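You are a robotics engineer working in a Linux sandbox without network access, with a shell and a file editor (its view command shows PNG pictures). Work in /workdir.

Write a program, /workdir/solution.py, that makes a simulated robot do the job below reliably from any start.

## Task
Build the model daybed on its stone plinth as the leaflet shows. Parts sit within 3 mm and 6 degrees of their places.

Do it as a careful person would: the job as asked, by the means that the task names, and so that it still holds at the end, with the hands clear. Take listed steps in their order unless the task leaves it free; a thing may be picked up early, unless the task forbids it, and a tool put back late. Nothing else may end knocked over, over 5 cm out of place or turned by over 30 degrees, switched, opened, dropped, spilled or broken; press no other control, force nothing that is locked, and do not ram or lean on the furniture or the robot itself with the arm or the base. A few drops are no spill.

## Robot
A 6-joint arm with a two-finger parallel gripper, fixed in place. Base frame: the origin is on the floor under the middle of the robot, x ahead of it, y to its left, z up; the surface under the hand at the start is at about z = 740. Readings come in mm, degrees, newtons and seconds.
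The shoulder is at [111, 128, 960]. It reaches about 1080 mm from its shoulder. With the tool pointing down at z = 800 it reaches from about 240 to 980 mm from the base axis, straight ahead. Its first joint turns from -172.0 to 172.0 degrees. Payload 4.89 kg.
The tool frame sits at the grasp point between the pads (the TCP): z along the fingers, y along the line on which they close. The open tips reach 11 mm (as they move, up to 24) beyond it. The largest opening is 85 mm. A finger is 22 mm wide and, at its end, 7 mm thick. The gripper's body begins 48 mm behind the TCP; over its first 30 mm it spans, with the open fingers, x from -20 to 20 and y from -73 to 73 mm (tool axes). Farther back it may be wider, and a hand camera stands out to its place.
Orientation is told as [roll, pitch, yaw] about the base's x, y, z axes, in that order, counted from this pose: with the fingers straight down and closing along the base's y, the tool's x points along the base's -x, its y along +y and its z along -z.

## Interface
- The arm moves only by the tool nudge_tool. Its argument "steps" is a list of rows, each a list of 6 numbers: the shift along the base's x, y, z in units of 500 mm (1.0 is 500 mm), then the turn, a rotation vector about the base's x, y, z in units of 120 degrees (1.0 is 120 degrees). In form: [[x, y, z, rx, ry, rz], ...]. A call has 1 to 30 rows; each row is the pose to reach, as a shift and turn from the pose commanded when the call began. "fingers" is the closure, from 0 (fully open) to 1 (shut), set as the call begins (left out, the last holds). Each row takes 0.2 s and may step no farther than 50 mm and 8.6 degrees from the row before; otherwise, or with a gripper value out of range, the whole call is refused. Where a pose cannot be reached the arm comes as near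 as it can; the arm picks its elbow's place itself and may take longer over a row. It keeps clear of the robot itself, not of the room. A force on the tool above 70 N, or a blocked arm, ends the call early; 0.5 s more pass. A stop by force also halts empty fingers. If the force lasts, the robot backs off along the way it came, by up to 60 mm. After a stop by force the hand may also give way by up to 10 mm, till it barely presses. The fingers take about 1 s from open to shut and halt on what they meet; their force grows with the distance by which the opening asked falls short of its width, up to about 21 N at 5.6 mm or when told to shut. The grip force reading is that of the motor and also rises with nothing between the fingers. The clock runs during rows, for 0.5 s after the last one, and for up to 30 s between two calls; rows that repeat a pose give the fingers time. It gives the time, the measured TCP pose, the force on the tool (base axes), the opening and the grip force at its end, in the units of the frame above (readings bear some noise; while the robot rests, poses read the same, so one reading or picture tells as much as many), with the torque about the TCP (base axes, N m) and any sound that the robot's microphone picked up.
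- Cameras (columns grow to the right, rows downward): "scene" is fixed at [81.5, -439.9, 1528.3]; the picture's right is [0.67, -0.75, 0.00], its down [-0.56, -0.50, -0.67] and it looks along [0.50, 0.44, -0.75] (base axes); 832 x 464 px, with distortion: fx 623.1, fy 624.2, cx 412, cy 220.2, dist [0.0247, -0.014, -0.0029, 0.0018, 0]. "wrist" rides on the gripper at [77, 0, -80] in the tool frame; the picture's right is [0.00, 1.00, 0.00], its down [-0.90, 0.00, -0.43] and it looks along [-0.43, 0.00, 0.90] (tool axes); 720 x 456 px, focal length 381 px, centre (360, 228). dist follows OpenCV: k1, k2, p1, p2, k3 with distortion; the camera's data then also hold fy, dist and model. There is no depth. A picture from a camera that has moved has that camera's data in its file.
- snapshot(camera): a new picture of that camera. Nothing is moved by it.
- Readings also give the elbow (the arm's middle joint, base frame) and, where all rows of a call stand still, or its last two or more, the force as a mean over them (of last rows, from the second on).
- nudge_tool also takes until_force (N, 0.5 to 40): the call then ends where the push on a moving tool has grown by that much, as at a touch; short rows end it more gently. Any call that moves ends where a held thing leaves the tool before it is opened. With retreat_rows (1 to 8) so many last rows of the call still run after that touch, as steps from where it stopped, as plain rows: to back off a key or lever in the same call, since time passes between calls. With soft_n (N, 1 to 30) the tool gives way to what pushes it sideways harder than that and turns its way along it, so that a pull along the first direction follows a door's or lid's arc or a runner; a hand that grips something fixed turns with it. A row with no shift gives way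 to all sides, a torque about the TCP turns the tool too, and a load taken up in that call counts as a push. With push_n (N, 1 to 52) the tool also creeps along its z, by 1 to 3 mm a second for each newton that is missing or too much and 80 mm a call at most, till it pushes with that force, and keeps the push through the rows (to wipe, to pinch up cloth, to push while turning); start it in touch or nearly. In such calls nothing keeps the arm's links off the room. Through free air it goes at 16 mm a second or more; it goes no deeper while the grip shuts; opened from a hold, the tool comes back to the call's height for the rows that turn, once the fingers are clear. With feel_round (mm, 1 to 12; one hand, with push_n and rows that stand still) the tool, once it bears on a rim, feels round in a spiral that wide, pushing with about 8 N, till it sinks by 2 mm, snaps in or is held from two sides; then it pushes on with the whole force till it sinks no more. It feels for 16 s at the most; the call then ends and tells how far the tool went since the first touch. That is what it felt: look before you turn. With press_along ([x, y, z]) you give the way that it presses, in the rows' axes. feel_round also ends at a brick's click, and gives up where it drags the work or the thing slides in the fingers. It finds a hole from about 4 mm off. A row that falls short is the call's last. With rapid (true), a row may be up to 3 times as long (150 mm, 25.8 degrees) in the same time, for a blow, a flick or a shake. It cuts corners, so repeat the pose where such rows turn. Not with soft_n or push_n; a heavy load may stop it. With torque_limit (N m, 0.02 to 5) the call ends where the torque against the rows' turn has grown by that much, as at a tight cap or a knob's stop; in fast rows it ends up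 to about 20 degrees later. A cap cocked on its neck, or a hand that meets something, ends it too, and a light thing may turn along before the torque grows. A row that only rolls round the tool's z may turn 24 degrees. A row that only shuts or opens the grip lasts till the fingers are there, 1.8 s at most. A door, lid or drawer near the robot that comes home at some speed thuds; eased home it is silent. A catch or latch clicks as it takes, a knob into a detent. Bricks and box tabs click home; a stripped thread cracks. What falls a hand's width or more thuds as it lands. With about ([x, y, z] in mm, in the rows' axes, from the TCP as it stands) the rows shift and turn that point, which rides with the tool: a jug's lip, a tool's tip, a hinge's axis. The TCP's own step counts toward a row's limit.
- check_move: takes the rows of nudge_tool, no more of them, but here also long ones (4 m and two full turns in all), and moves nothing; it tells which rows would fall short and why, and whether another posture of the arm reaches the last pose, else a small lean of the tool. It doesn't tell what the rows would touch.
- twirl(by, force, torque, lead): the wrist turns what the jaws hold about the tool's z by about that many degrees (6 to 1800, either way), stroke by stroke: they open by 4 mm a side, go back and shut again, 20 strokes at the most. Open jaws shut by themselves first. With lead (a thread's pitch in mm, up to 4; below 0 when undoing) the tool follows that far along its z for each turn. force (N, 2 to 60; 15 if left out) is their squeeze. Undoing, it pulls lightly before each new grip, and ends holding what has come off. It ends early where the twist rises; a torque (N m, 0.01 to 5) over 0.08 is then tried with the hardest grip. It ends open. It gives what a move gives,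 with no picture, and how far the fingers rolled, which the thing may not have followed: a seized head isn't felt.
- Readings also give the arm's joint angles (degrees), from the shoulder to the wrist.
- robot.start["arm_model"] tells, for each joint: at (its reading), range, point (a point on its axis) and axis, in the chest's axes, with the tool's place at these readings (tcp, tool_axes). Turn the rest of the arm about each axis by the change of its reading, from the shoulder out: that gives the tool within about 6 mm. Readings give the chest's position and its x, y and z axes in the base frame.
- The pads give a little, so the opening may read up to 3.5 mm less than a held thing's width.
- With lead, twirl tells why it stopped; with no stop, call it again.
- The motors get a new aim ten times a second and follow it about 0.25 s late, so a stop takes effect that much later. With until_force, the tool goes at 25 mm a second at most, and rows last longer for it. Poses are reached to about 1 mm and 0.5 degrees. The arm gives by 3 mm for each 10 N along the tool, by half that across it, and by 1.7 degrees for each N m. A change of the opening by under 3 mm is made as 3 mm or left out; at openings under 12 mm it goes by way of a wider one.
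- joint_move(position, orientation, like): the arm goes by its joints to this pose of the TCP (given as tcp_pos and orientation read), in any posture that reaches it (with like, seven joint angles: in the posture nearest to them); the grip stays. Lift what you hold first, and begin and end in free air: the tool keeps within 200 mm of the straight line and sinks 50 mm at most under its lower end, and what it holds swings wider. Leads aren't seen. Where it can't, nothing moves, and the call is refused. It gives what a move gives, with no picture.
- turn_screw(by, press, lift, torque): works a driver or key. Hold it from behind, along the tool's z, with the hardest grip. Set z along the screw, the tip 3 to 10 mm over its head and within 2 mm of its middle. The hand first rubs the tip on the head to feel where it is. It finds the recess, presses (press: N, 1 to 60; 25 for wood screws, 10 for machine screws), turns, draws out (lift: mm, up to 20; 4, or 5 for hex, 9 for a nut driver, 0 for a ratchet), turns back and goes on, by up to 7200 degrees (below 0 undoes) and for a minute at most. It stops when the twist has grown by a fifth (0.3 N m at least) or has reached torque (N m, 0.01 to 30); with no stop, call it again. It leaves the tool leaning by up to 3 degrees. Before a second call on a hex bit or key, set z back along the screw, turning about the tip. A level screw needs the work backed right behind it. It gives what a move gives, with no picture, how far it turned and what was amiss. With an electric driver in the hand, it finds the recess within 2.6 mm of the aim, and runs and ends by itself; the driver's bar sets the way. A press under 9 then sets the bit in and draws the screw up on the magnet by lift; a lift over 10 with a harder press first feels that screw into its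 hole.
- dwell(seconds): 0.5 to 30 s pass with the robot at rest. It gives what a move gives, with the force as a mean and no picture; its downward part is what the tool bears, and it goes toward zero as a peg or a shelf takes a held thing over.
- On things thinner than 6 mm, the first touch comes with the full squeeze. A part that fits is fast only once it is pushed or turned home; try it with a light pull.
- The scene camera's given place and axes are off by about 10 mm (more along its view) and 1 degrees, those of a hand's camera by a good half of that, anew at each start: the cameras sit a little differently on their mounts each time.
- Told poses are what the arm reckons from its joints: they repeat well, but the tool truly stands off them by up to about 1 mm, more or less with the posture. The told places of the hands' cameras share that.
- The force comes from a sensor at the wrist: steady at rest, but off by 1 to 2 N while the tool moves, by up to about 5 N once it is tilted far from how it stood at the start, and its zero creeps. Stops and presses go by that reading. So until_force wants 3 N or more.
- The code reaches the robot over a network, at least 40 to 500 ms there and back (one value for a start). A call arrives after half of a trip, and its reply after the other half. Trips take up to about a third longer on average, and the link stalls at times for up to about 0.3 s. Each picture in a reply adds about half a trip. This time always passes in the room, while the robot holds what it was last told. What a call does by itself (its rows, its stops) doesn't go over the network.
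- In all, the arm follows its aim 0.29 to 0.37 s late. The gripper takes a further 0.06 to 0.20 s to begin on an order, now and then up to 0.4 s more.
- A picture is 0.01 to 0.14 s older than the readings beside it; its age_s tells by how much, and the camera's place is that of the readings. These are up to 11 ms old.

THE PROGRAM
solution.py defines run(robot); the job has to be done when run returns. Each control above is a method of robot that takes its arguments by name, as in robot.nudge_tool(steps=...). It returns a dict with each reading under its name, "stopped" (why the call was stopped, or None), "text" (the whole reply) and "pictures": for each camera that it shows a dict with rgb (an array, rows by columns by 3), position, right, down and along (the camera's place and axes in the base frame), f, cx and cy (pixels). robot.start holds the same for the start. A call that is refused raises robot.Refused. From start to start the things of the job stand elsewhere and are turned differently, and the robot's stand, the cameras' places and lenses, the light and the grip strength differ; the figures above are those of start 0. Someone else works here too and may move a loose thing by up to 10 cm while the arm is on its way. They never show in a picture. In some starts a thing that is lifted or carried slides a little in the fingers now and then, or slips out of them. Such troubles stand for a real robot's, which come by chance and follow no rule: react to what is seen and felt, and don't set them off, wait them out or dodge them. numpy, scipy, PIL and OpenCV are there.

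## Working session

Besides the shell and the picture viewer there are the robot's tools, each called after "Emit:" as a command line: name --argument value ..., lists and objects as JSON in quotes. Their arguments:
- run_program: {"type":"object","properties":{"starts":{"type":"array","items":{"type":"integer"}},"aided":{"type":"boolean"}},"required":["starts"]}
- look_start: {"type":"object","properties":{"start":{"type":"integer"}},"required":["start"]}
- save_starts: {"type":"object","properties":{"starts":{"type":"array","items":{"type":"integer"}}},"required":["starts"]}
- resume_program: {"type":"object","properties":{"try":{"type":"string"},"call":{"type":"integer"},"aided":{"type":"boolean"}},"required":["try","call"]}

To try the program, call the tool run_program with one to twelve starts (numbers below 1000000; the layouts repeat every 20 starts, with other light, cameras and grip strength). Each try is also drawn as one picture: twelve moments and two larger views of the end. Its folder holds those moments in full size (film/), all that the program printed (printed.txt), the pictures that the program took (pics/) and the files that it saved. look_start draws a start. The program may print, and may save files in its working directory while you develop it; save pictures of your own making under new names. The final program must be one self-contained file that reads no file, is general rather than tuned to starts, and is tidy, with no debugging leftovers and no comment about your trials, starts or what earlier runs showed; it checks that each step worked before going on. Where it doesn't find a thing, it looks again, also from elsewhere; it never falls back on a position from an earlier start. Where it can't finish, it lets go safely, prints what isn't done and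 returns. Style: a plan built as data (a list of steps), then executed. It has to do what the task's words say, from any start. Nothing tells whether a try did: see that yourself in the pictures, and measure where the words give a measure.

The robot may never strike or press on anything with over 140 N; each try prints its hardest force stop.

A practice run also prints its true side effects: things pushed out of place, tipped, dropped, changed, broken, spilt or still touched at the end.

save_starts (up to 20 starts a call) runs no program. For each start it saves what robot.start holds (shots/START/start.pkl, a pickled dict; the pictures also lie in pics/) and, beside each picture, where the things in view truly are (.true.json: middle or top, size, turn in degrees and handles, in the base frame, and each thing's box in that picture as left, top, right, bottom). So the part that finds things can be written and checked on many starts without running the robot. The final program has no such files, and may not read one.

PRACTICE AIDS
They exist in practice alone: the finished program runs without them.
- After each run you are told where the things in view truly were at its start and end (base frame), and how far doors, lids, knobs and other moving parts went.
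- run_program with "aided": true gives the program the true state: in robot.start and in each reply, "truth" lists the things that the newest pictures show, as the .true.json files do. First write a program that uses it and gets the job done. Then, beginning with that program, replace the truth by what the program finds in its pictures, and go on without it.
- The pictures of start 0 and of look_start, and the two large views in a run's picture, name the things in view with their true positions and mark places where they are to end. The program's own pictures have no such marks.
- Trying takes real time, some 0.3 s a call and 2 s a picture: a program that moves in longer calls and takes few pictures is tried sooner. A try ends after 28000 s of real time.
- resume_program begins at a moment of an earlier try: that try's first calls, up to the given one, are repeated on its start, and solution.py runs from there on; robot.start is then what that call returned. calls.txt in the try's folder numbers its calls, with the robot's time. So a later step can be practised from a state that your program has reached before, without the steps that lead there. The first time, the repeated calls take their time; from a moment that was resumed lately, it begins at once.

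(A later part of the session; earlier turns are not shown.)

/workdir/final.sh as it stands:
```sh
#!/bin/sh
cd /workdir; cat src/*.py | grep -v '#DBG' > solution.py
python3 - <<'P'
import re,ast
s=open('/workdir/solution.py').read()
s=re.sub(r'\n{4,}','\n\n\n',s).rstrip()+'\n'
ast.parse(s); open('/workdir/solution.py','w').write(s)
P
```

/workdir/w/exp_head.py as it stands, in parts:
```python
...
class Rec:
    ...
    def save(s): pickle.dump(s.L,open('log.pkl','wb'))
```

```bash
cd /workdir && ./final.sh && python3 w/lint.py; awk 'length>120' solution.py; wc solution.py; grep -n "DBG\|DEBUG\|log(\|open(\|pickle\|import " solution.py; sed -n 1,100p src/a_head.py
```

```text
  2660  16508 130935 solution.py
7:import copy
8:import functools
9:import itertools
10:import operator
11:from collections import Counter
12:from dataclasses import dataclass, replace
14:import cv2
15:import numpy as np
16:from scipy import ndimage
17:from scipy.linalg import block_diag
18:from scipy.spatial import ConvexHull
19:from scipy.spatial.transform import Rotation
498:    log = np.log(smooth)
1061:        shade = np.log(ndimage.map_coordinates(red, uv.T[::-1], order=1) + 5).reshape(grid.shape)
"""Builds the model daybed on its plinth, step by step as the leaflet shows.

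Every part has a solid model. The hand camera is calibrated on the plinth, the parts are found by
fitting their models to pictures, and each grip and path is checked against what stands around.
Lengths are in mm, angles in degrees, and a pose is a 4 x 4 matrix.
"""
import copy
import functools
import itertools
import operator
from collections import Counter
from dataclasses import dataclass, replace

import cv2
import numpy as np
from scipy import ndimage
from scipy.linalg import block_diag
from scipy.spatial import ConvexHull
from scipy.spatial.transform import Rotation

TABLE = 740.0
X, Y, Z = np.eye(3)
DOWN = np.diag([-1.0, 1.0, -1.0])


# ---------------------------------------------------------------- poses

def unit(v):
    v = np.asarray(v, float)
    return v / np.maximum(np.linalg.norm(v, axis=-1, keepdims=True), 1e-12)


def turn(axis, degrees):
    return rotation(np.asarray(axis, float) * np.radians(degrees))


def rotation(vector):
    return cv2.Rodrigues(np.asarray(vector, float))[0]


def rotation_vector(R):
    return Rotation.from_matrix(R).as_rotvec()


def pose(p=(0, 0, 0), R=None):
    T = np.eye(4)
    T[:3, 3] = p
    if R is not None:
        T[:3, :3] = R
    return T


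def inverse(T):
    return pose(-T[:3, :3].T @ T[:3, 3], T[:3, :3].T)


def carry(T, points):
    return points @ T[:3, :3].T + T[:3, 3]


def shifted(T, by):
    return pose(T[:3, 3] + by, T[:3, :3])


def stepped(T, step):
    """T after a shift and a turn (radians) about its own origin, both in the outer frame."""
    return pose(T[:3, 3] + step[:3], rotation(step[3:]) @ T[:3, :3])


def step_between(A, B):
    return np.r_[B[:3, 3] - A[:3, 3], rotation_vector(B[:3, :3] @ A[:3, :3].T)]


def apart(A, B):
    """Distance and angle between two poses."""
    cosine = (np.trace(B[:3, :3] @ A[:3, :3].T) - 1) / 2
    return np.linalg.norm(B[:3, 3] - A[:3, 3]), np.degrees(np.arccos(np.clip(cosine, -1, 1)))


def bearing(v):
    return np.degrees(np.arctan2(v[1], v[0]))


def heading(degrees):
    return np.array([np.cos(np.radians(degrees)), np.sin(np.radians(degrees)), 0.0])


def levelled(T):
    return pose(T[:3, 3], turn(Z, bearing(T[:3, 0])))


def wrapped(degrees):
    return (degrees + 180) % 360 - 180


def slope(v):
    """Angle between a direction and the upward one."""
    return np.degrees(np.arccos(np.clip(v[2], -1, 1)))
```

```bash
cd /workdir && cat src/d_vision.py
```

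```text
# ---------------------------------------------------------------- the hand's shape

def tip_reach(gap):
    """How far the finger tips stand beyond the TCP at an opening."""
    return np.sqrt(57.5 ** 2 - (gap / 2 - 5.5) ** 2) - 33.0


@functools.cache
def finger_pieces(gap):
    h, e = gap / 2, tip_reach(gap)
    knuckle = (np.interp(gap, (0, 25, 55, 85), (48, 57, 58, 59.5)),
               np.interp(gap, (0, 25, 55, 85), (-61.5, -66.6, -75, -84)))

    def link(side, a, b, radius, half):
        ends = [p for end in (a, b) for p in circle(radius, *end, sides=6)]
        return Piece([(x, side * y, z) for x in both(half) for y, z in ends], PLAIN)

    pieces = []
    for side in (-1, 1):
        pieces += [box(both(11), (side * h, side * (h + 7)), (e - 38, e), colour=PLAIN),
                   box(both(9), (side * (h + 7), side * (h + 13.5)), (e - 40, e - 5), colour=PLAIN),
                   link(side, (h + 8, e - 45), (h + 24, e - 49), 7.5, 15),
                   link(side, (h + 24, e - 49), knuckle, 7.5, 15),
                   link(side, (h + 8, e - 45), (13, -80), 7.0, 19.5)]
    return pieces


BODY = Solid([stack((oblong(22, 24), -46), (oblong(22, 44), -83), (oblong(35, 44), -96)),
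              stack((circle(51), -96), (circle(51), -290)),
              box((60, 106), both(21), (-116, -70)), box((-56, 70), both(18), (-122, -78))])


@functools.cache
def hand_skin(gap, spacing=2.0):
    """Points on the hand in the tool frame, closest at the finger tips."""
    pieces = finger_pieces(gap)
    tips, links = pieces[:2] + pieces[5:7], pieces[2:5] + pieces[7:]
    return np.vstack([Solid(tips).skin(spacing), Solid(links).skin(spacing + 4),
                      BODY.skin(spacing + 8)]).astype(np.float32)


# ---------------------------------------------------------------- pictures

MOUNT = pose((77, 0, -80), turn(Z, 90) @ turn(X, -25.46))


def chroma(rgb):
    smooth = cv2.GaussianBlur(rgb.astype(np.float32), (0, 0), 0.8) + 4
    log = np.log(smooth)
    return log[..., 0] - log[..., 1], log[..., 1] - log[..., 2], smooth[..., 0]


def table_chroma(rgb):
    """The table's tint in a picture: it stands for the camera's colour cast."""
    a, b, red = chroma(rgb)
    like = (a > 0.08) & (a < 0.42) & (b > 0.18) & (b < 0.5) & (b > 0.85 * a) & (red > 60)
    return (np.median(a[like]), np.median(b[like])) if like.sum() > 2000 else (0.22, 0.32)


def ramp(value, low, high):
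    return np.clip((value - low) / (high - low), 0, 1)


def packed(image, dtype):
    """An image of shares from 0 to 1 as whole numbers, which take less memory."""
    return np.round(image * np.iinfo(dtype).max).astype(dtype)


def unpacked(image):
    return image / np.float32(np.iinfo(image.dtype).max)


class Camera:
    """What is known of the hand camera: its true seat relative to the told one, and its tint."""

    def __init__(self, tint):
        self.seat, self.tint = np.eye(4), tint


class View:
    """A picture with its place, sorted into the colours of the kit."""

    distrust = 0.5  # of an outline that has its own colour beyond it

    def __init__(self, picture, camera, gap):
        axes = np.array([picture['right'], picture['down'], picture['along']]).T
        self.told = pose(picture['position'], Rotation.from_matrix(axes).as_matrix())
        self.camera, self.gap, self.f, rgb = camera, gap, picture['f'], picture['rgb']
        self.rgb = rgb  #DBG
        self.centre = np.array([picture['cx'], picture['cy']]) - 0.5
        self.size = np.array(rgb.shape[1::-1])
        self.smooth = packed(cv2.GaussianBlur(rgb / np.float32(255), (0, 0), 0.6), np.uint16)
        a, b, red = chroma(rgb)
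        a, b = a - camera.tint[0], b - camera.tint[1]
        self.colours = packed(cv2.merge([
            ramp(a - 0.6 * b, 0.09, 0.2) * ramp(a, -0.02, 0.05),
            ramp(0.6 * b - a, 0.14, 0.24) * ramp(b, 0.08, 0.16),
            ramp(-a, 0.12, 0.18) * ramp(0.6 * b - a, 0.02, 0.06) * ramp(-b, 0, 0.1) * ramp(red, 25, 40),
            ramp(-a, 0.06, 0.11) * ramp(-b, 0.14, 0.2)]), np.uint8)
        self.mask_hand()

    @property
    def place(self):
        return self.told @ self.camera.seat

    @property
    def tool(self):
        return self.told @ inverse(MOUNT)

    def crowded(self):
        """This view, for a thing that is seen against others of its colour."""
        view = copy.copy(self)
        view.distrust = 0.0
        return view

    def project(self, points):
        T = self.place
        local = (points - T[:3, 3]) @ T[:3, :3]
        depth = np.maximum(local[:, 2], 1.0)
        return local[:, :2] / depth[:, None] * self.f + self.centre, local[:, 2]

    def blot(self, image, pieces, T, margin):
        """Zeroes the image where the pieces show, and a margin (px) around."""
        for piece in pieces:
            uv, depth = self.project(carry(T, piece.corners))
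            if depth.min() > 5:
                outline = cv2.convexHull(np.round(np.clip(uv, -3000, 3000) * 8).astype(np.int32))
                cv2.fillConvexPoly(image, outline, 0, shift=3)
                cv2.polylines(image, [outline], True, 0, 2 * margin, shift=3)

    def mask_hand(self):
        free = np.pad(np.ones(self.size[::-1] - 6, np.uint8), 3)
        self.blot(free, finger_pieces(round(self.gap)), self.tool, 5)
        self.free = 255 * free

    def shows(self, uv):
        u, v = np.clip(np.round(uv), 0, self.size - 1).astype(int).T
        return self.free[v, u] > 0

    def unmasked(self, *channels):
        """Some of the colours, and last the mask, where the hand doesn't hide them."""
        return cv2.merge([self.colours[..., channel] & self.free for channel in channels] + [self.free])


# ---------------------------------------------------------------- fitting models to pictures

CHANNEL = np.array([0, 0, 1, 2, -1])


@dataclass
class Edges:
    """The edge samples of a solid that a view shows; the normals of an outline point outward."""
    points: np.ndarray
    uv: np.ndarray
    normal: np.ndarray
    outline: np.ndarray
    rim: np.ndarray
    channel: np.ndarray


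def seen_edges(solid, T, view, others=(), pitch=2.5):
    eye = view.place[:3, 3]
    local_eye = carry(inverse(T), eye)
    points, tangents, rounded, rims = solid.edge_samples()
    stride = max(1, int(pitch * np.linalg.norm(local_eye - solid.middle) / view.f / solid.spacing))
    index = np.arange(0, len(points), stride)
    uv, depth = view.project(carry(T, points[index]))
    index = index[view.shows(uv) & (depth > 20)]
    across = np.cross(tangents[index], unit(local_eye - points[index]))
    index = index[np.linalg.norm(across, axis=1) > 0.3]
    if len(index) < 4:
        return None
    index = index[~solid.hits(points[index], local_eye).any(0)]
    for other, place in others:
        if len(index):
            back = inverse(place)
            index = index[~other.hits(carry(back @ T, points[index]), carry(back, eye)).any(0)]
    if len(index) < 4:
        return None
    p = points[index]
    across = unit(np.cross(tangents[index], local_eye - p))
    ahead, behind = (solid.hits(p + s * across, local_eye, through=True) for s in (0.25, -0.25))
    outline = (ahead.any(0) != behind.any(0)) & ~rims[index]
    across[ahead.any(0) & outline] *= -1
    channel = CHANNEL[solid.colours[(ahead | behind).argmax(0)]]
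    world = carry(T, p)
    uv = view.project(world)[0]
    run = unit(view.project(carry(T, p + 0.2 * tangents[index]))[0] - uv)
    normal = np.c_[-run[:, 1], run[:, 0]]
    normal *= np.sign(((view.project(carry(T, p + 0.2 * across))[0] - uv) * normal).sum(1))[:, None]
    keep = outline | ~rounded[index]
    return Edges(world[keep], uv[keep], normal[keep], outline[keep], rims[index][keep], channel[keep])


def profiles(image, edges, steps):
    grid = (edges.uv[:, None] + steps[None, :, None] * edges.normal[:, None]).astype(np.float32)
    return unpacked(cv2.remap(image, grid[..., 0], grid[..., 1], cv2.INTER_LINEAR, borderMode=cv2.BORDER_REPLICATE))


def match_edges(edges, view, reach):
    """How far along its normal each sample finds an edge in the picture, and how clear that is."""
    pace = 0.5 if reach < 6 else 1.0
    pad = int(2 / pace)
    n = int(np.ceil(reach / pace))
    steps = np.arange(-n - pad, n + pad + 1) * pace
    rows = np.arange(len(edges.uv))
    shade = 255 * profiles(view.smooth, edges, steps)
    k = int(1 / pace)
    change = np.linalg.norm(shade[:, 2 * k:] - shade[:, :-2 * k], axis=2)
    change = change[:, pad - k - 1:change.shape[1] - (pad - k - 1)]
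    level = np.linalg.norm(shade[:, 2 * pad:] + shade[:, :-2 * pad], axis=2) / 2
    before, here, after = change[:, :-2], change[:, 1:-1], change[:, 2:]
    contrast = here / (level + 40)
    clear = (here >= before) * (here > after) * ramp(contrast, 0.03, 0.14)
    own = profiles(view.colours, edges, steps)[rows, :, np.maximum(edges.channel, 0)]
    inside, outside = own[:, :-2 * pad], own[:, 2 * pad:]
    coloured = (edges.outline & (edges.channel >= 0))[:, None]
    if reach < 6:
        clear *= np.where(coloured, (0.25 + 0.75 * inside) * (1 - view.distrust * outside), 0.6)
    else:
        clear *= np.where(coloured, inside * (1 - outside), 0.3 * edges.rim[:, None])
    steps = steps[pad:-pad]
    best = (clear * (1 + contrast) * np.exp(-(steps / reach) ** 2)).argmax(1)
    a, b, c = before[rows, best], here[rows, best], after[rows, best]
    found = steps[best] + pace * np.clip(0.5 * (a - c) / np.minimum(a - 2 * b + c, -1e-6), -0.5, 0.5)
    return found, clear[rows, best] * view.shows(edges.uv + found[:, None] * edges.normal)


def pull(edges, view):
    """How each sample's place along its normal changes as its point moves (px per mm)."""
    T = view.place
    local = (edges.points - T[:3, 3]) @ T[:3, :3]
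    scaled = edges.normal * view.f / local[:, 2:]
    return np.c_[scaled, -(scaled * local[:, :2]).sum(1) / local[:, 2]] @ T[:3, :3].T


def solve(J, found, weight, scale, prior, wanted):
    """A robust least-squares step; the prior pulls it toward the wanted one."""
    step = np.zeros(J.shape[1])
    for width in (2.0, 1.4, 1.0, 1.0):
        w = weight / (1 + ((found - J @ step) / (width * scale)) ** 2) ** 2
        information = (J * w[:, None]).T @ J
        step = np.linalg.solve(information + prior, J.T @ (w * found) + prior @ wanted)
    return step, information


def stiffness(shift, angle):
    """The prior for spreads along (mm) and about (degrees) the three axes."""
    return np.diag(1 / np.r_[np.ones(3) * shift, np.radians(np.ones(3) * angle)] ** 2)


FREE, UNTILTED = stiffness(15, 20), stiffness(15, (0.01, 0.01, 20))
SLIDING = stiffness((15, 15, 0.3), (0.01, 0.01, 10))
SEATED = stiffness((4, 4, 1), (1, 1, 5))
COARSE, FINE = (10, 8, 6, 4, 3), (4, 3, 2, 2)


def alone(solid):
    return [(solid, np.eye(4))]


def group_edges(group, T, view, others, pitch=2.5):
    """The edges that a view shows of solids that are fixed to one another."""
    placed = [(solid, T @ local) for solid, local in group]
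    found = [seen_edges(*member, view, [*others, *(m for m in placed if m is not member)], pitch)
             for member in placed]
    found = [vars(edges).values() for edges in found if edges is not None and len(edges.uv)]
    return Edges(*map(np.concatenate, zip(*found))) if found else None


def fit(group, T, views, prior, reaches, others=()):
    """Moves a group of solids till their edges lie on those in the views."""
    anchor = T
    for reach in reaches:
        rows = []
        for view in views:
            edges = group_edges(group, T, view, others, max(2.5, 0.6 * reach))
            if edges is not None:
                g = pull(edges, view)
                found, clear = match_edges(edges, view, reach)
                rows.append((np.c_[g, np.cross(edges.points - T[:3, 3], g)], found,
                             clear * min(1, 60 / len(clear))))
        if not rows:
            break
        J, found, weight = (np.concatenate(column) for column in zip(*rows))
        step, _ = solve(J, found, weight * 3 / reach, 0.45 * reach, prior, step_between(T, anchor))
        T = stepped(T, step)
    return T


def likeness(group, T, views, others=()):
    """How well the views bear out a pose: near 1 if its outline is found all round."""
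    found, total = 0.0, 1e-6
    for view in views:
        edges = group_edges(group, T, view, others)
        if edges is not None:
            offset, clear = match_edges(edges, view, 2)
            clear = clear * ramp(-np.abs(offset), -2.0, -0.6)
            outer = edges.outline & (edges.channel >= 0)
            found += clear[outer].sum() + 0.5 * (clear[~outer] / 0.6 - 0.4).sum()
            total += outer.sum() + 0.15 * (~outer).sum()
    return found / total


def refit(group, poses, views, prior, others=()):
    """The likeliest pose near some given ones, and its likeness; a fit near the first one is favoured."""
    tried = [fit(group, poses[0], views, prior, FINE, others)]
    tried += [fit(group, T, views, prior, COARSE + FINE, others) for T in poses]
    scores = np.array([likeness(group, T, views, others) for T in tried])
    best = np.argmax(scores + 0.03 * (np.arange(len(tried)) == 0))
    return tried[best], scores[best]


def calibrate(arm, views, plinth, reaches):
    """Fits the plinth's pose, the camera's seat and the wrist's offsets. Returns that pose and the misfit (px)."""
    prior = block_diag(stiffness(30, (0.3, 0.3, 30)), stiffness(10, 2), np.eye(2) / np.radians(0.15) ** 2)
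    for reach in reaches:
        rows = []
        for view in views:
            edges = seen_edges(PLINTH, plinth, view)
            if edges is not None:
                C, g = view.place, pull(edges, view)
                own, local = g @ C[:3, :3], carry(inverse(C), edges.points)
                joints = [np.cross(g, edges.points - point) @ axis for point, axis in arm.kin.wrist_axes(view.tool)]
                J = np.column_stack([g, np.cross(edges.points - plinth[:3, 3], g), -own, np.cross(own, local), *joints])
                rows.append((J, *match_edges(edges, view, reach)))
        J, found, weight = (np.concatenate(column) for column in zip(*rows))
        step, _ = solve(J, found, weight * 2 / reach ** 2, 0.45 * reach, prior, np.zeros(14))
        plinth = stepped(plinth, step[:6])
        arm.correct(arm.camera.seat @ pose(step[6:9], rotation(step[9:12])), arm.offsets + step[12:], views)
    return plinth, np.sqrt(np.average((found - J @ step) ** 2, weights=weight + 1e-9))
```

```bash
cd /workdir && ./final.sh && cp solution.py w/final_v13.py && rm -rf w/src_v13 && cp -r src w/src_v13 && md5sum solution.py
```

```text
aeaa9638a35bb29940b3c6d2dcca48fa  solution.py
```

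Emit:
run_program --starts '[260,261,262,263,264,265,266,267,268,269]'

```text
start 260: the program ran to its end; ended at 1024 s after 593 calls; force stops 0; side effects: none; picture: runs/079_start260/film.png
truly, at the start (base frame, mm): stone plinth middle [574.0, 81.0, 748.0], turned -91.0 degrees; model leg middle [697.0, -79.0, 770.0], turned 59.0 degrees; model leg middle [596.0, -344.0, 770.0], turned -73.0 degrees; model leg middle [818.0, -234.0, 770.0], turned -10.0 degrees; model leg middle [423.0, 185.0, 770.0], turned -143.0 degrees; short apron middle [561.0, -242.0, 751.0], turned -1.0 degrees; long apron middle [700.0, 83.0, 756.0], turned -90.0 degrees; short apron middle [815.0, -142.0, 761.0], turned -90.0 degrees; long apron middle [750.0, 83.0, 756.0], turned -90.0 degrees; seat frame middle [604.0, 307.0, 746.0], turned -5.0 degrees; yellow model pad middle [653.0, 415.0, 746.0], turned 3.0 degrees; red model pad middle [608.0, 500.0, 746.0], turned 1.0 degrees; model backrest middle [805.0, 83.0, 764.0], turned -90.0 degrees; model armrest middle [555.0, -166.0, 760.0], turned 0.0 degrees; model armrest middle [555.0, -212.0, 760.0], turned 0.0 degrees; model bolster middle [676.0, -182.0, 747.0], turned -48.0 degrees
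truly, at the end (base frame, mm): stone plinth middle [574.0, 81.0, 748.0], turned -91.0 degrees; model leg middle [530.0, 186.0, 776.0], turned 179.0 degrees; model leg middle [617.0, -24.0, 776.0], turned -1.0 degrees; model leg middle [526.0, -22.0, 776.0], turned -91.0 degrees; short apron middle [571.0, -24.0, 785.0], turned 179.0 degrees; seat frame middle [573.0, 81.0, 802.0], turned -91.0 degrees; yellow model pad middle [554.0, 82.0, 810.0], turned 89.0 degrees; red model pad middle [592.0, 80.0, 810.0], turned -91.0 degrees; model backrest middle [621.0, 80.0, 820.0], turned 89.0 degrees; model armrest middle [571.0, 186.0, 816.0], turned -1.0 degrees; model armrest middle [567.0, -25.0, 816.0], turned -1.0 degrees; model bolster middle [572.0, -5.0, 823.0], turned -91.0 degrees; model cushion middle [574.0, 132.0, 823.0], turned -1.0 degrees; model bolster middle [574.0, 167.0, 823.0], turned -91.0 degrees; model cushion middle [573.0, 30.0, 823.0], turned 179.0 degrees; model table middle [572.0, 80.0, 828.0], turned 89.0 degrees
Trying again: the red pad is not in the fingers
Trying again: the backrest is not in the fingers
Trying again: the backrest is not in the fingers

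start 261: the program ran to its end; ended at 1226 s after 635 calls; force stops 0; side effects: none; picture: runs/079_start261/film.png
truly, at the start (base frame, mm): stone plinth middle [596.0, 139.0, 748.0], turned 26.0 degrees; model leg middle [559.0, 307.0, 770.0], turned -171.0 degrees; model leg middle [860.0, -20.0, 770.0], turned 58.0 degrees; model leg middle [696.0, -210.0, 770.0], turned -64.0 degrees; model leg middle [678.0, -153.0, 770.0], turned -178.0 degrees; short apron middle [916.0, -128.0, 756.0], turned -125.0 degrees; long apron middle [850.0, 183.0, 756.0], turned -90.0 degrees; short apron middle [1035.0, -144.0, 751.0], turned -68.0 degrees; long apron middle [900.0, 183.0, 756.0], turned -90.0 degrees; seat frame middle [805.0, 405.0, 746.0], turned 6.0 degrees; yellow model pad middle [847.0, 529.0, 746.0], turned 0.0 degrees; red model pad middle [745.0, 594.0, 746.0], turned 6.0 degrees; model backrest middle [955.0, 183.0, 764.0], turned -90.0 degrees; model armrest middle [705.0, -66.0, 760.0], turned 0.0 degrees; model armrest middle [705.0, -112.0, 760.0], turned 0.0 degrees; model bolster middle [934.0, -210.0, 747.0], turned -88.0 degrees
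truly, at the end (base frame, mm): stone plinth middle [596.0, 139.0, 748.0], turned 26.0 degrees; model leg middle [482.0, 134.0, 776.0], turned -154.0 degrees; model leg middle [522.0, 53.0, 776.0], turned 116.0 degrees; model leg middle [709.0, 144.0, 776.0], turned 26.0 degrees; short apron middle [502.0, 93.0, 785.0], turned -64.0 degrees; long apron middle [615.0, 98.0, 785.0], turned 26.0 degrees; long apron middle [576.0, 180.0, 785.0], turned 26.0 degrees; seat frame middle [596.0, 139.0, 802.0], turned 26.0 degrees; yellow model pad middle [605.0, 122.0, 810.0], turned 26.0 degrees; red model pad middle [589.0, 155.0, 810.0], turned 26.0 degrees; model backrest middle [575.0, 181.0, 820.0], turned -154.0 degrees; model armrest middle [694.0, 180.0, 816.0], turned 116.0 degrees; model armrest middle [504.0, 88.0, 816.0], turned 116.0 degrees; model bolster middle [674.0, 177.0, 823.0], turned 26.0 degrees; model cushion middle [550.0, 116.0, 823.0], turned -155.0 degrees; model bolster middle [518.0, 102.0, 823.0], turned -154.0 degrees
Trying again: the armrest is not in the fingers
Trying again: the armrest is not in the fingers
Trying again: the armrest is not in the fingers
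Trying again: there is no way to take the armrest
Trying again: there is no way to take the armrest
Trying again: there is no way to take the armrest

start 262: the program ran to its end; ended at 958 s after 449 calls; force stops 0; side effects: none; picture: runs/079_start262/film.png
truly, at the start (base frame, mm): stone plinth middle [578.0, 191.0, 748.0], turned -88.0 degrees; model leg middle [402.0, 143.0, 770.0], turned -11.0 degrees; model leg middle [447.0, 77.0, 770.0], turned -30.0 degrees; model leg middle [726.0, -187.0, 770.0], turned 161.0 degrees; model leg middle [323.0, 113.0, 770.0], turned -164.0 degrees; short apron middle [765.0, -42.0, 761.0], turned -90.0 degrees; long apron middle [700.0, 183.0, 756.0], turned -90.0 degrees; short apron middle [855.0, -92.0, 751.0], turned -88.0 degrees; long apron middle [771.0, 183.0, 753.0], turned -94.0 degrees; seat frame middle [527.0, 408.0, 746.0], turned 3.0 degrees; yellow model pad middle [643.0, 517.0, 746.0], turned -7.0 degrees; red model pad middle [567.0, 586.0, 746.0], turned 2.0 degrees; model backrest middle [805.0, 183.0, 764.0], turned -90.0 degrees; model armrest middle [555.0, -66.0, 760.0], turned 0.0 degrees; model armrest middle [555.0, -112.0, 760.0], turned 0.0 degrees; model bolster middle [666.0, -97.0, 747.0], turned -82.0 degrees
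truly, at the end (base frame, mm): stone plinth middle [578.0, 191.0, 748.0], turned -88.0 degrees; model leg middle [535.0, 86.0, 776.0], turned 92.0 degrees; model leg middle [530.0, 294.0, 776.0], turned 91.0 degrees; model leg middle [626.0, 88.0, 776.0], turned -179.0 degrees; short apron middle [580.0, 86.0, 785.0], turned -179.0 degrees; long apron middle [624.0, 192.0, 785.0], turned -89.0 degrees; seat frame middle [578.0, 191.0, 802.0], turned -89.0 degrees; yellow model pad middle [558.0, 191.0, 810.0], turned 91.0 degrees; red model pad middle [596.0, 191.0, 810.0], turned -89.0 degrees; model backrest middle [625.0, 192.0, 820.0], turned -88.0 degrees; model armrest middle [575.0, 85.0, 816.0], turned 1.0 degrees; model armrest middle [570.0, 297.0, 816.0], turned 1.0 degrees; model bolster middle [579.0, 105.0, 823.0], turned -89.0 degrees; model cushion middle [576.0, 242.0, 823.0], turned -178.0 degrees; model bolster middle [575.0, 277.0, 823.0], turned 91.0 degrees; model cushion middle [578.0, 141.0, 823.0], turned 2.0 degrees

start 263: the program ran to its end; ended at 877 s after 482 calls; force stops 0; side effects: none; picture: runs/079_start263/film.png
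truly, at the start (base frame, mm): stone plinth middle [626.0, 186.0, 748.0], turned -92.0 degrees; model leg middle [769.0, 17.0, 770.0], turned -104.0 degrees; model leg middle [526.0, -137.0, 770.0], turned 76.0 degrees; model leg middle [724.0, -126.0, 770.0], turned 95.0 degrees; model leg middle [470.0, 140.0, 770.0], turned -146.0 degrees; short apron middle [925.0, -171.0, 751.0], turned -70.0 degrees; long apron middle [750.0, 183.0, 756.0], turned -90.0 degrees; short apron middle [838.0, -49.0, 754.0], turned -149.0 degrees; long apron middle [800.0, 183.0, 756.0], turned -90.0 degrees; seat frame middle [633.0, 413.0, 746.0], turned 3.0 degrees; yellow model pad middle [671.0, 518.0, 746.0], turned 3.0 degrees; red model pad middle [709.0, 586.0, 746.0], turned 176.0 degrees; model backrest middle [855.0, 183.0, 764.0], turned -90.0 degrees; model armrest middle [605.0, -66.0, 760.0], turned 0.0 degrees; model armrest middle [605.0, -112.0, 760.0], turned 0.0 degrees; model bolster middle [729.0, -67.0, 747.0], turned -94.0 degrees
truly, at the end (base frame, mm): stone plinth middle [626.0, 186.0, 748.0], turned -92.0 degrees; model leg middle [668.0, 80.0, 776.0], turned 178.0 degrees; model leg middle [584.0, 291.0, 776.0], turned -92.0 degrees; model leg middle [578.0, 83.0, 776.0], turned 178.0 degrees; long apron middle [672.0, 184.0, 785.0], turned 88.0 degrees; short apron middle [622.0, 81.0, 785.0], turned 178.0 degrees; long apron middle [581.0, 187.0, 785.0], turned 88.0 degrees; seat frame middle [626.0, 185.0, 802.0], turned -92.0 degrees; yellow model pad middle [607.0, 186.0, 810.0], turned 88.0 degrees; red model pad middle [645.0, 185.0, 810.0], turned -92.0 degrees; model backrest middle [674.0, 184.0, 820.0], turned -92.0 degrees; model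 armrest middle [624.0, 291.0, 816.0], turned -2.0 degrees; model armrest middle [618.0, 79.0, 816.0], turned -1.0 degrees; model bolster middle [629.0, 271.0, 823.0], turned -92.0 degrees; model cushion middle [625.0, 135.0, 823.0], turned 88.0 degrees; model bolster middle [624.0, 99.0, 823.0], turned 89.0 degrees

start 264: the program ran to its end; ended at 1120 s after 665 calls; force stops 0; side effects: none; picture: runs/079_start264/film.png
truly, at the start (base frame, mm): stone plinth middle [576.0, 97.0, 748.0], turned -91.0 degrees; model leg middle [475.0, -84.0, 770.0], turned -109.0 degrees; model leg middle [452.0, 41.0, 770.0], turned -37.0 degrees; model leg middle [781.0, -151.0, 773.0], turned -158.0 degrees; model leg middle [732.0, -94.0, 757.0], turned 2.0 degrees; short apron middle [778.0, -248.0, 749.0], turned 129.0 degrees; long apron middle [700.0, 83.0, 756.0], turned -90.0 degrees; short apron middle [876.0, -246.0, 751.0], turned -81.0 degrees; long apron middle [750.0, 83.0, 756.0], turned -90.0 degrees; seat frame middle [609.0, 314.0, 746.0], turned -1.0 degrees; yellow model pad middle [550.0, 416.0, 746.0], turned 3.0 degrees; red model pad middle [558.0, 485.0, 746.0], turned -1.0 degrees; model backrest middle [805.0, 83.0, 764.0], turned -90.0 degrees; model armrest middle [555.0, -166.0, 760.0], turned 0.0 degrees; model armrest middle [555.0, -212.0, 760.0], turned 0.0 degrees; model bolster middle [742.0, -58.0, 747.0], turned -89.0 degrees
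truly, at the end (base frame, mm): stone plinth middle [576.0, 97.0, 748.0], turned -91.0 degrees; model leg middle [534.0, 201.0, 776.0], turned -1.0 degrees; model leg middle [529.0, -7.0, 776.0], turned -91.0 degrees; model leg middle [620.0, -8.0, 776.0], turned -1.0 degrees; short apron middle [575.0, -8.0, 785.0], turned -1.0 degrees; long apron middle [622.0, 96.0, 785.0], turned 89.0 degrees; seat frame middle [576.0, 97.0, 802.0], turned -91.0 degrees; yellow model pad middle [557.0, 97.0, 810.0], turned 89.0 degrees; red model pad middle [595.0, 97.0, 810.0], turned 89.0 degrees; model backrest middle [623.0, 96.0, 820.0], turned -91.0 degrees; model armrest middle [573.0, 203.0, 816.0], turned -1.0 degrees; model armrest middle [570.0, -9.0, 816.0], turned -1.0 degrees; model bolster middle [575.0, 10.0, 823.0], turned -91.0 degrees; model cushion middle [575.0, 46.0, 823.0], turned 179.0 degrees; model bolster middle [578.0, 182.0, 823.0], turned -91.0 degrees; model cushion middle [576.0, 147.0, 823.0], turned -1.0 degrees
Trying again: the long apron does not go in
Trying again: the yellow pad does not sit in the fingers as it should

start 265: the program ran to its end; ended at 1071 s after 541 calls; force stops 0; side effects: none; picture: runs/079_start265/film.png
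truly, at the start (base frame, mm): stone plinth middle [681.0, -12.0, 748.0], turned -90.0 degrees; model leg middle [580.0, -94.0, 770.0], turned 111.0 degrees; model leg middle [740.0, -400.0, 770.0], turned 18.0 degrees; model leg middle [427.0, -62.0, 770.0], turned 172.0 degrees; model leg middle [547.0, -45.0, 770.0], turned 126.0 degrees; short apron middle [647.0, -201.0, 763.0], turned -35.0 degrees; long apron middle [800.0, -17.0, 756.0], turned -90.0 degrees; short apron middle [932.0, -386.0, 751.0], turned -98.0 degrees; long apron middle [850.0, -17.0, 756.0], turned -90.0 degrees; seat frame middle [655.0, 211.0, 746.0], turned 2.0 degrees; yellow model pad middle [887.0, 263.0, 746.0], turned 165.0 degrees; red model pad middle [660.0, 355.0, 746.0], turned 20.0 degrees; model backrest middle [905.0, -17.0, 764.0], turned -90.0 degrees; model armrest middle [655.0, -266.0, 760.0], turned 0.0 degrees; model armrest middle [655.0, -312.0, 760.0], turned 0.0 degrees; model bolster middle [512.0, -136.0, 747.0], turned -151.0 degrees
truly, at the end (base frame, mm): stone plinth middle [681.0, -12.0, 748.0], turned -90.0 degrees; model leg middle [637.0, -116.0, 776.0], turned 90.0 degrees; model leg middle [727.0, -115.0, 776.0], turned -180.0 degrees; model leg middle [636.0, 92.0, 776.0], turned -90.0 degrees; short apron middle [682.0, -116.0, 785.0], turned -180.0 degrees; seat frame middle [681.0, -11.0, 802.0], turned -90.0 degrees; yellow model pad middle [662.0, -11.0, 810.0], turned -90.0 degrees; red model pad middle [700.0, -11.0, 810.0], turned 90.0 degrees; model backrest middle [728.0, -11.0, 820.0], turned -90.0 degrees; model armrest middle [676.0, -117.0, 816.0], turned 0.0 degrees; model armrest middle [676.0, 95.0, 816.0], turned 1.0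 degrees; model bolster middle [681.0, -98.0, 823.0], turned -90.0 degrees; model cushion middle [682.0, -61.0, 823.0], turned -89.0 degrees; model bolster middle [681.0, 74.0, 823.0], turned -90.0 degrees; model cushion middle [680.0, 38.0, 823.0], turned 91.0 degrees; model table middle [681.0, -11.0, 828.0], turned 90.0 degrees
Trying again: the bolster is not in the fingers
Trying again: the cushion is not in the fingers
Trying again: the armrest is not in the fingers

start 266: the program ran to its end; ended at 1003 s after 568 calls; force stops 0; side effects: none; picture: runs/079_start266/film.png
truly, at the start (base frame, mm): stone plinth middle [675.0, 146.0, 748.0], turned -91.0 degrees; model leg middle [757.0, -146.0, 770.0], turned 30.0 degrees; model leg middle [818.0, -177.0, 770.0], turned 78.0 degrees; model leg middle [572.0, -53.0, 770.0], turned -87.0 degrees; model leg middle [716.0, 2.0, 755.0], turned 100.0 degrees; short apron middle [865.0, -92.0, 761.0], turned -90.0 degrees; long apron middle [800.0, 133.0, 756.0], turned -90.0 degrees; short apron middle [952.0, -97.0, 753.0], turned -9.0 degrees; long apron middle [523.0, 77.0, 751.0], turned -61.0 degrees; seat frame middle [724.0, 358.0, 746.0], turned 0.0 degrees; yellow model pad middle [819.0, 463.0, 746.0], turned -3.0 degrees; red model pad middle [645.0, 542.0, 746.0], turned 0.0 degrees; model backrest middle [905.0, 133.0, 764.0], turned -90.0 degrees; model armrest middle [655.0, -116.0, 760.0], turned 0.0 degrees; model armrest middle [655.0, -162.0, 760.0], turned 0.0 degrees; model bolster middle [508.0, -165.0, 747.0], turned -149.0 degrees
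truly, at the end (base frame, mm): stone plinth middle [675.0, 146.0, 748.0], turned -91.0 degrees; model leg middle [717.0, 41.0, 776.0], turned 89.0 degrees; model leg middle [627.0, 44.0, 776.0], turned 88.0 degrees; model leg middle [633.0, 252.0, 776.0], turned 89.0 degrees; long apron middle [630.0, 147.0, 785.0], turned 88.0 degrees; short apron middle [672.0, 42.0, 785.0], turned -2.0 degrees; seat frame middle [675.0, 146.0, 802.0], turned -92.0 degrees; yellow model pad middle [656.0, 147.0, 810.0], turned 88.0 degrees; red model pad middle [693.0, 145.0, 810.0], turned -92.0 degrees; model backrest middle [722.0, 145.0, 820.0], turned 88.0 degrees; model armrest middle [667.0, 40.0, 816.0], turned -2.0 degrees; model armrest middle [673.0, 252.0, 816.0], turned -2.0 degrees; model bolster middle [677.0, 232.0, 823.0], turned -92.0 degrees; model cushion middle [673.0, 96.0, 823.0], turned -1.0 degrees; model bolster middle [672.0, 60.0, 823.0], turned -92.0 degrees; model cushion middle [676.0, 196.0, 823.0], turned 89.0 degrees

start 267: the program ran to its end; ended at 978 s after 529 calls; force stops 0; side effects: none; picture: runs/079_start267/film.png
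truly, at the start (base frame, mm): stone plinth middle [508.0, -461.0, 748.0], turned -135.0 degrees; model leg middle [270.0, -776.0, 770.0], turned 33.0 degrees; model leg middle [564.0, -832.0, 770.0], turned 30.0 degrees; model leg middle [304.0, -807.0, 770.0], turned 115.0 degrees; model leg middle [423.0, -399.0, 770.0], turned -43.0 degrees; short apron middle [468.0, -914.0, 751.0], turned -158.0 degrees; long apron middle [369.0, -300.0, 751.0], turned -173.0 degrees; short apron middle [433.0, -749.0, 754.0], turned 39.0 degrees; long apron middle [624.0, -578.0, 756.0], turned -135.0 degrees; seat frame middle [698.0, -359.0, 746.0], turned -45.0 degrees; yellow model pad middle [722.0, -208.0, 746.0], turned 128.0 degrees; red model pad middle [833.0, -209.0, 746.0], turned -39.0 degrees; model backrest middle [663.0, -617.0, 764.0], turned -135.0 degrees; model armrest middle [310.0, -616.0, 760.0], turned -45.0 degrees; model armrest middle [278.0, -648.0, 760.0], turned -45.0 degrees; model bolster middle [205.0, -490.0, 747.0], turned -74.0 degrees
truly, at the end (base frame, mm): stone plinth middle [508.0, -461.0, 748.0], turned -135.0 degrees; model leg middle [402.0, -503.0, 776.0], turned 135.0 degrees; model leg middle [466.0, -567.0, 776.0], turned -45.0 degrees; model leg middle [549.0, -356.0, 776.0], turned 135.0 degrees; short apron middle [433.0, -535.0, 785.0], turned -45.0 degrees; long apron middle [475.0, -429.0, 785.0], turned 45.0 degrees; seat frame middle [507.0, -462.0, 802.0], turned -135.0 degrees; yellow model pad middle [493.0, -449.0, 810.0], turned 45.0 degrees; red model pad middle [521.0, -475.0, 810.0], turned -135.0 degrees; model backrest middle [541.0, -495.0, 820.0], turned 45.0 degrees; model armrest middle [429.0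, -533.0, 816.0], turned -45.0 degrees; model armrest middle [579.0, -383.0, 816.0], turned -45.0 degrees; model bolster middle [446.0, -523.0, 823.0], turned -135.0 degrees; model cushion middle [542.0, -426.0, 823.0], turned 46.0 degrees; model bolster middle [568.0, -401.0, 823.0], turned 45.0 degrees; model cushion middle [472.0, -497.0, 823.0], turned -44.0 degrees
Trying again: the bolster is not in the fingers

start 268: the program ran to its end; ended at 989 s after 524 calls; force stops 0; side effects: none; picture: runs/079_start268/film.png
truly, at the start (base frame, mm): stone plinth middle [525.0, 137.0, 748.0], turned 130.0 degrees; model leg middle [543.0, -120.0, 770.0], turned 119.0 degrees; model leg middle [694.0, 145.0, 770.0], turned -89.0 degrees; model leg middle [583.0, -208.0, 770.0], turned 55.0 degrees; model leg middle [703.0, -90.0, 770.0], turned -96.0 degrees; short apron middle [758.0, 10.0, 751.0], turned -7.0 degrees; long apron middle [800.0, 133.0, 756.0], turned -90.0 degrees; short apron middle [878.0, -81.0, 757.0], turned 129.0 degrees; long apron middle [850.0, 133.0, 756.0], turned -90.0 degrees; seat frame middle [767.0, 368.0, 746.0], turned 1.0 degrees; yellow model pad middle [697.0, 475.0, 746.0], turned -2.0 degrees; red model pad middle [697.0, 539.0, 746.0], turned -4.0 degrees; model backrest middle [905.0, 133.0, 764.0], turned -90.0 degrees; model armrest middle [655.0, -116.0, 760.0], turned 0.0 degrees; model armrest middle [655.0, -162.0, 760.0], turned 0.0 degrees; model bolster middle [783.0, -120.0, 747.0], turned -63.0 degrees
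truly, at the end (base frame, mm): stone plinth middle [525.0, 137.0, 748.0], turned 130.0 degrees; model leg middle [557.0, 28.0, 776.0], turned -140.0 degrees; model leg middle [626.0, 86.0, 776.0], turned -140.0 degrees; model leg middle [424.0, 188.0, 776.0], turned 40.0 degrees; long apron middle [491.0, 109.0, 785.0], turned -50.0 degrees; seat frame middle [526.0, 137.0, 802.0], turned 130.0 degrees; yellow model pad middle [541.0, 149.0, 810.0], turned -50.0 degrees; red model pad middle [512.0, 125.0, 810.0], turned -50.0 degrees; model backrest middle [489.0, 107.0, 820.0], turned -50.0 degrees; model armrest middle [597.0, 59.0, 816.0], turned -140.0 degrees; model armrest middle [462.0, 222.0, 816.0], turned -140.0 degrees; model bolster middle [581.0, 71.0, 823.0], turned -51.0 degrees; model cushion middle [494.0, 176.0, 823.0], turned -140.0 degrees; model bolster middle [471.0, 203.0, 823.0], turned 130.0 degrees; model cushion middle [558.0, 98.0, 823.0], turned -51.0 degrees; model table middle [525.0, 137.0, 828.0], turned -50.0 degrees
Trying again: the yellow pad is not in the fingers

start 269: the program ran to its end; ended at 1126 s after 557 calls; force stops 0; side effects: none; picture: runs/079_start269/film.png
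truly, at the start (base frame, mm): stone plinth middle [685.0, 33.0, 748.0], turned -90.0 degrees; model leg middle [504.0, 50.0, 770.0], turned -152.0 degrees; model leg middle [843.0, 177.0, 770.0], turned 180.0 degrees; model leg middle [548.0, -35.0, 770.0], turned 44.0 degrees; model leg middle [845.0, -107.0, 770.0], turned -86.0 degrees; short apron middle [865.0, -192.0, 761.0], turned -90.0 degrees; long apron middle [800.0, 33.0, 756.0], turned -90.0 degrees; short apron middle [952.0, -249.0, 748.0], turned -85.0 degrees; long apron middle [850.0, 33.0, 756.0], turned -90.0 degrees; seat frame middle [701.0, 262.0, 746.0], turned -2.0 degrees; yellow model pad middle [729.0, 368.0, 746.0], turned 2.0 degrees; red model pad middle [723.0, 444.0, 746.0], turned 0.0 degrees; model backrest middle [905.0, 33.0, 764.0], turned -90.0 degrees; model armrest middle [655.0, -216.0, 760.0], turned 0.0 degrees; model armrest middle [655.0, -262.0, 760.0], turned 0.0 degrees; model bolster middle [791.0, -227.0, 747.0], turned -118.0 degrees
truly, at the end (base frame, mm): stone plinth middle [685.0, 33.0, 748.0], turned -90.0 degrees; model leg middle [730.0, -71.0, 776.0], turned -90.0 degrees; model leg middle [640.0, 137.0, 776.0], turned 90.0 degrees; model leg middle [640.0, -71.0, 776.0], turned 0.0 degrees; long apron middle [640.0, 33.0, 785.0], turned 90.0 degrees; short apron middle [685.0, -71.0, 785.0], turned 0.0 degrees; seat frame middle [685.0, 33.0, 802.0], turned -90.0 degrees; yellow model pad middle [665.0, 33.0, 810.0], turned -90.0 degrees; red model pad middle [703.0, 33.0, 810.0], turned -90.0 degrees; model backrest middle [732.0, 33.0, 820.0], turned -90.0 degrees; model armrest middle [679.0, -73.0, 816.0], turned 0.0 degrees; model armrest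 middle [680.0, 139.0, 816.0], turned 0.0 degrees; model bolster middle [685.0, 119.0, 823.0], turned -91.0 degrees; model cushion middle [684.0, -16.0, 823.0], turned 179.0 degrees; model bolster middle [684.0, -53.0, 823.0], turned -90.0 degrees; model cushion middle [684.0, 83.0, 823.0], turned 180.0 degrees
Trying again: the low table is not where it was
```

```bash
cd /workdir && md5sum solution.py w/final_v13.py && ls runs | tail -15 && ls runs/079_start260 && wc solution.py
```

```text
aeaa9638a35bb29940b3c6d2dcca48fa  solution.py
aeaa9638a35bb29940b3c6d2dcca48fa  w/final_v13.py
078_start255
078_start256
078_start257
078_start258
078_start259
079_start260
079_start261
079_start262
079_start263
079_start264
079_start265
079_start266
079_start267
079_start268
079_start269
calls.txt
film
film.png
pics
printed.txt
solution.py
  2660  16508 130935 solution.py
```

```bash
cd /workdir && ls runs/079_start260/film runs/079_start260/pics | head -40; ls runs/079_start260/pics | wc -l; cat runs/079_start261/printed.txt
```

```text
runs/079_start260/film:
00_0s.png
01_28s.png
02_79s.png
03_135s.png
04_172s.png
05_248s.png
06_322s.png
07_450s.png
08_555s.png
09_686s.png
10_942s.png
11_1024s.png

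runs/079_start260/pics:
000_scene.json
000_scene.png
000_wrist.json
000_wrist.png
002_wrist.json
002_wrist.png
004_wrist.json
004_wrist.png
007_wrist.json
007_wrist.png
009_wrist.json
009_wrist.png
012_wrist.json
012_wrist.png
014_wrist.json
014_wrist.png
017_wrist.json
017_wrist.png
019_wrist.json
019_wrist.png
022_wrist.json
022_wrist.png
024_wrist.json
024_wrist.png
026_wrist.json
400
Trying again: the armrest is not in the fingers
Trying again: the armrest is not in the fingers
Trying again: the armrest is not in the fingers
Trying again: there is no way to take the armrest
Trying again: there is no way to take the armrest
Trying again: there is no way to take the armrest
```

View /workdir/runs/079_start261/film.png

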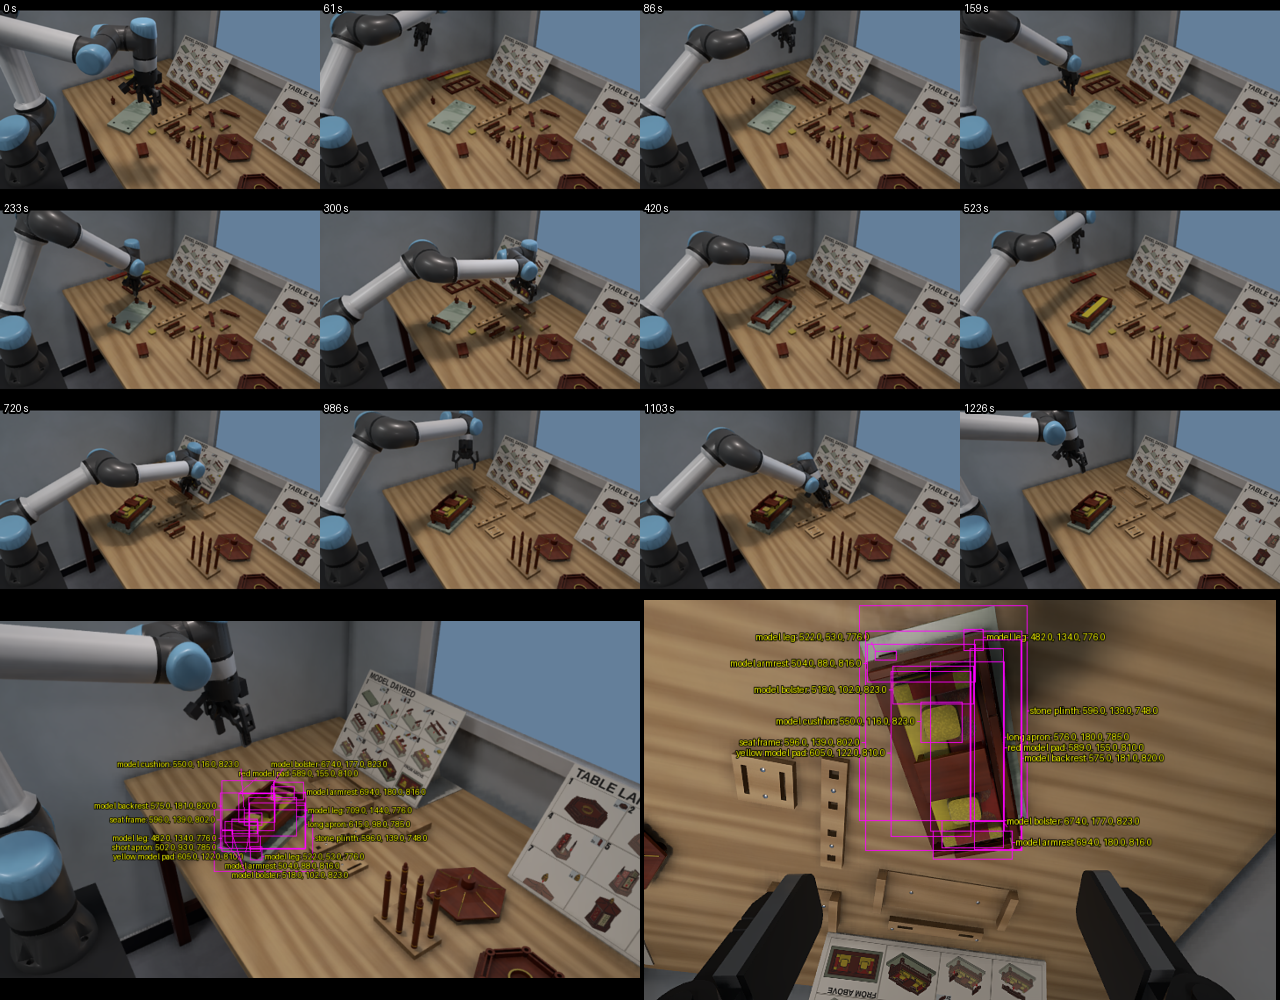

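```bash
cd /workdir && python3 - <<'E'
from PIL import Image
import glob
ims=[]
for s in range(260,270):
    im=Image.open(f'runs/079_start{s}/film.png')
    ps=sorted(glob.glob(f'runs/079_start{s}/pics/*_wrist.png'),key=lambda p:int(p.split('/')[-1].split('_')[0]))
    w=Image.open(ps[-1]).convert('RGB')
    ims.append(w.crop((130,0,590,400)))
W,H=460,400
o=Image.new('RGB',(W*4,H*3))
for i,im in enumerate(ims): o.paste(im,((i%4)*W,(i//4)*H))
o.save('w/a.png')
E
```

```text
(no output)
```

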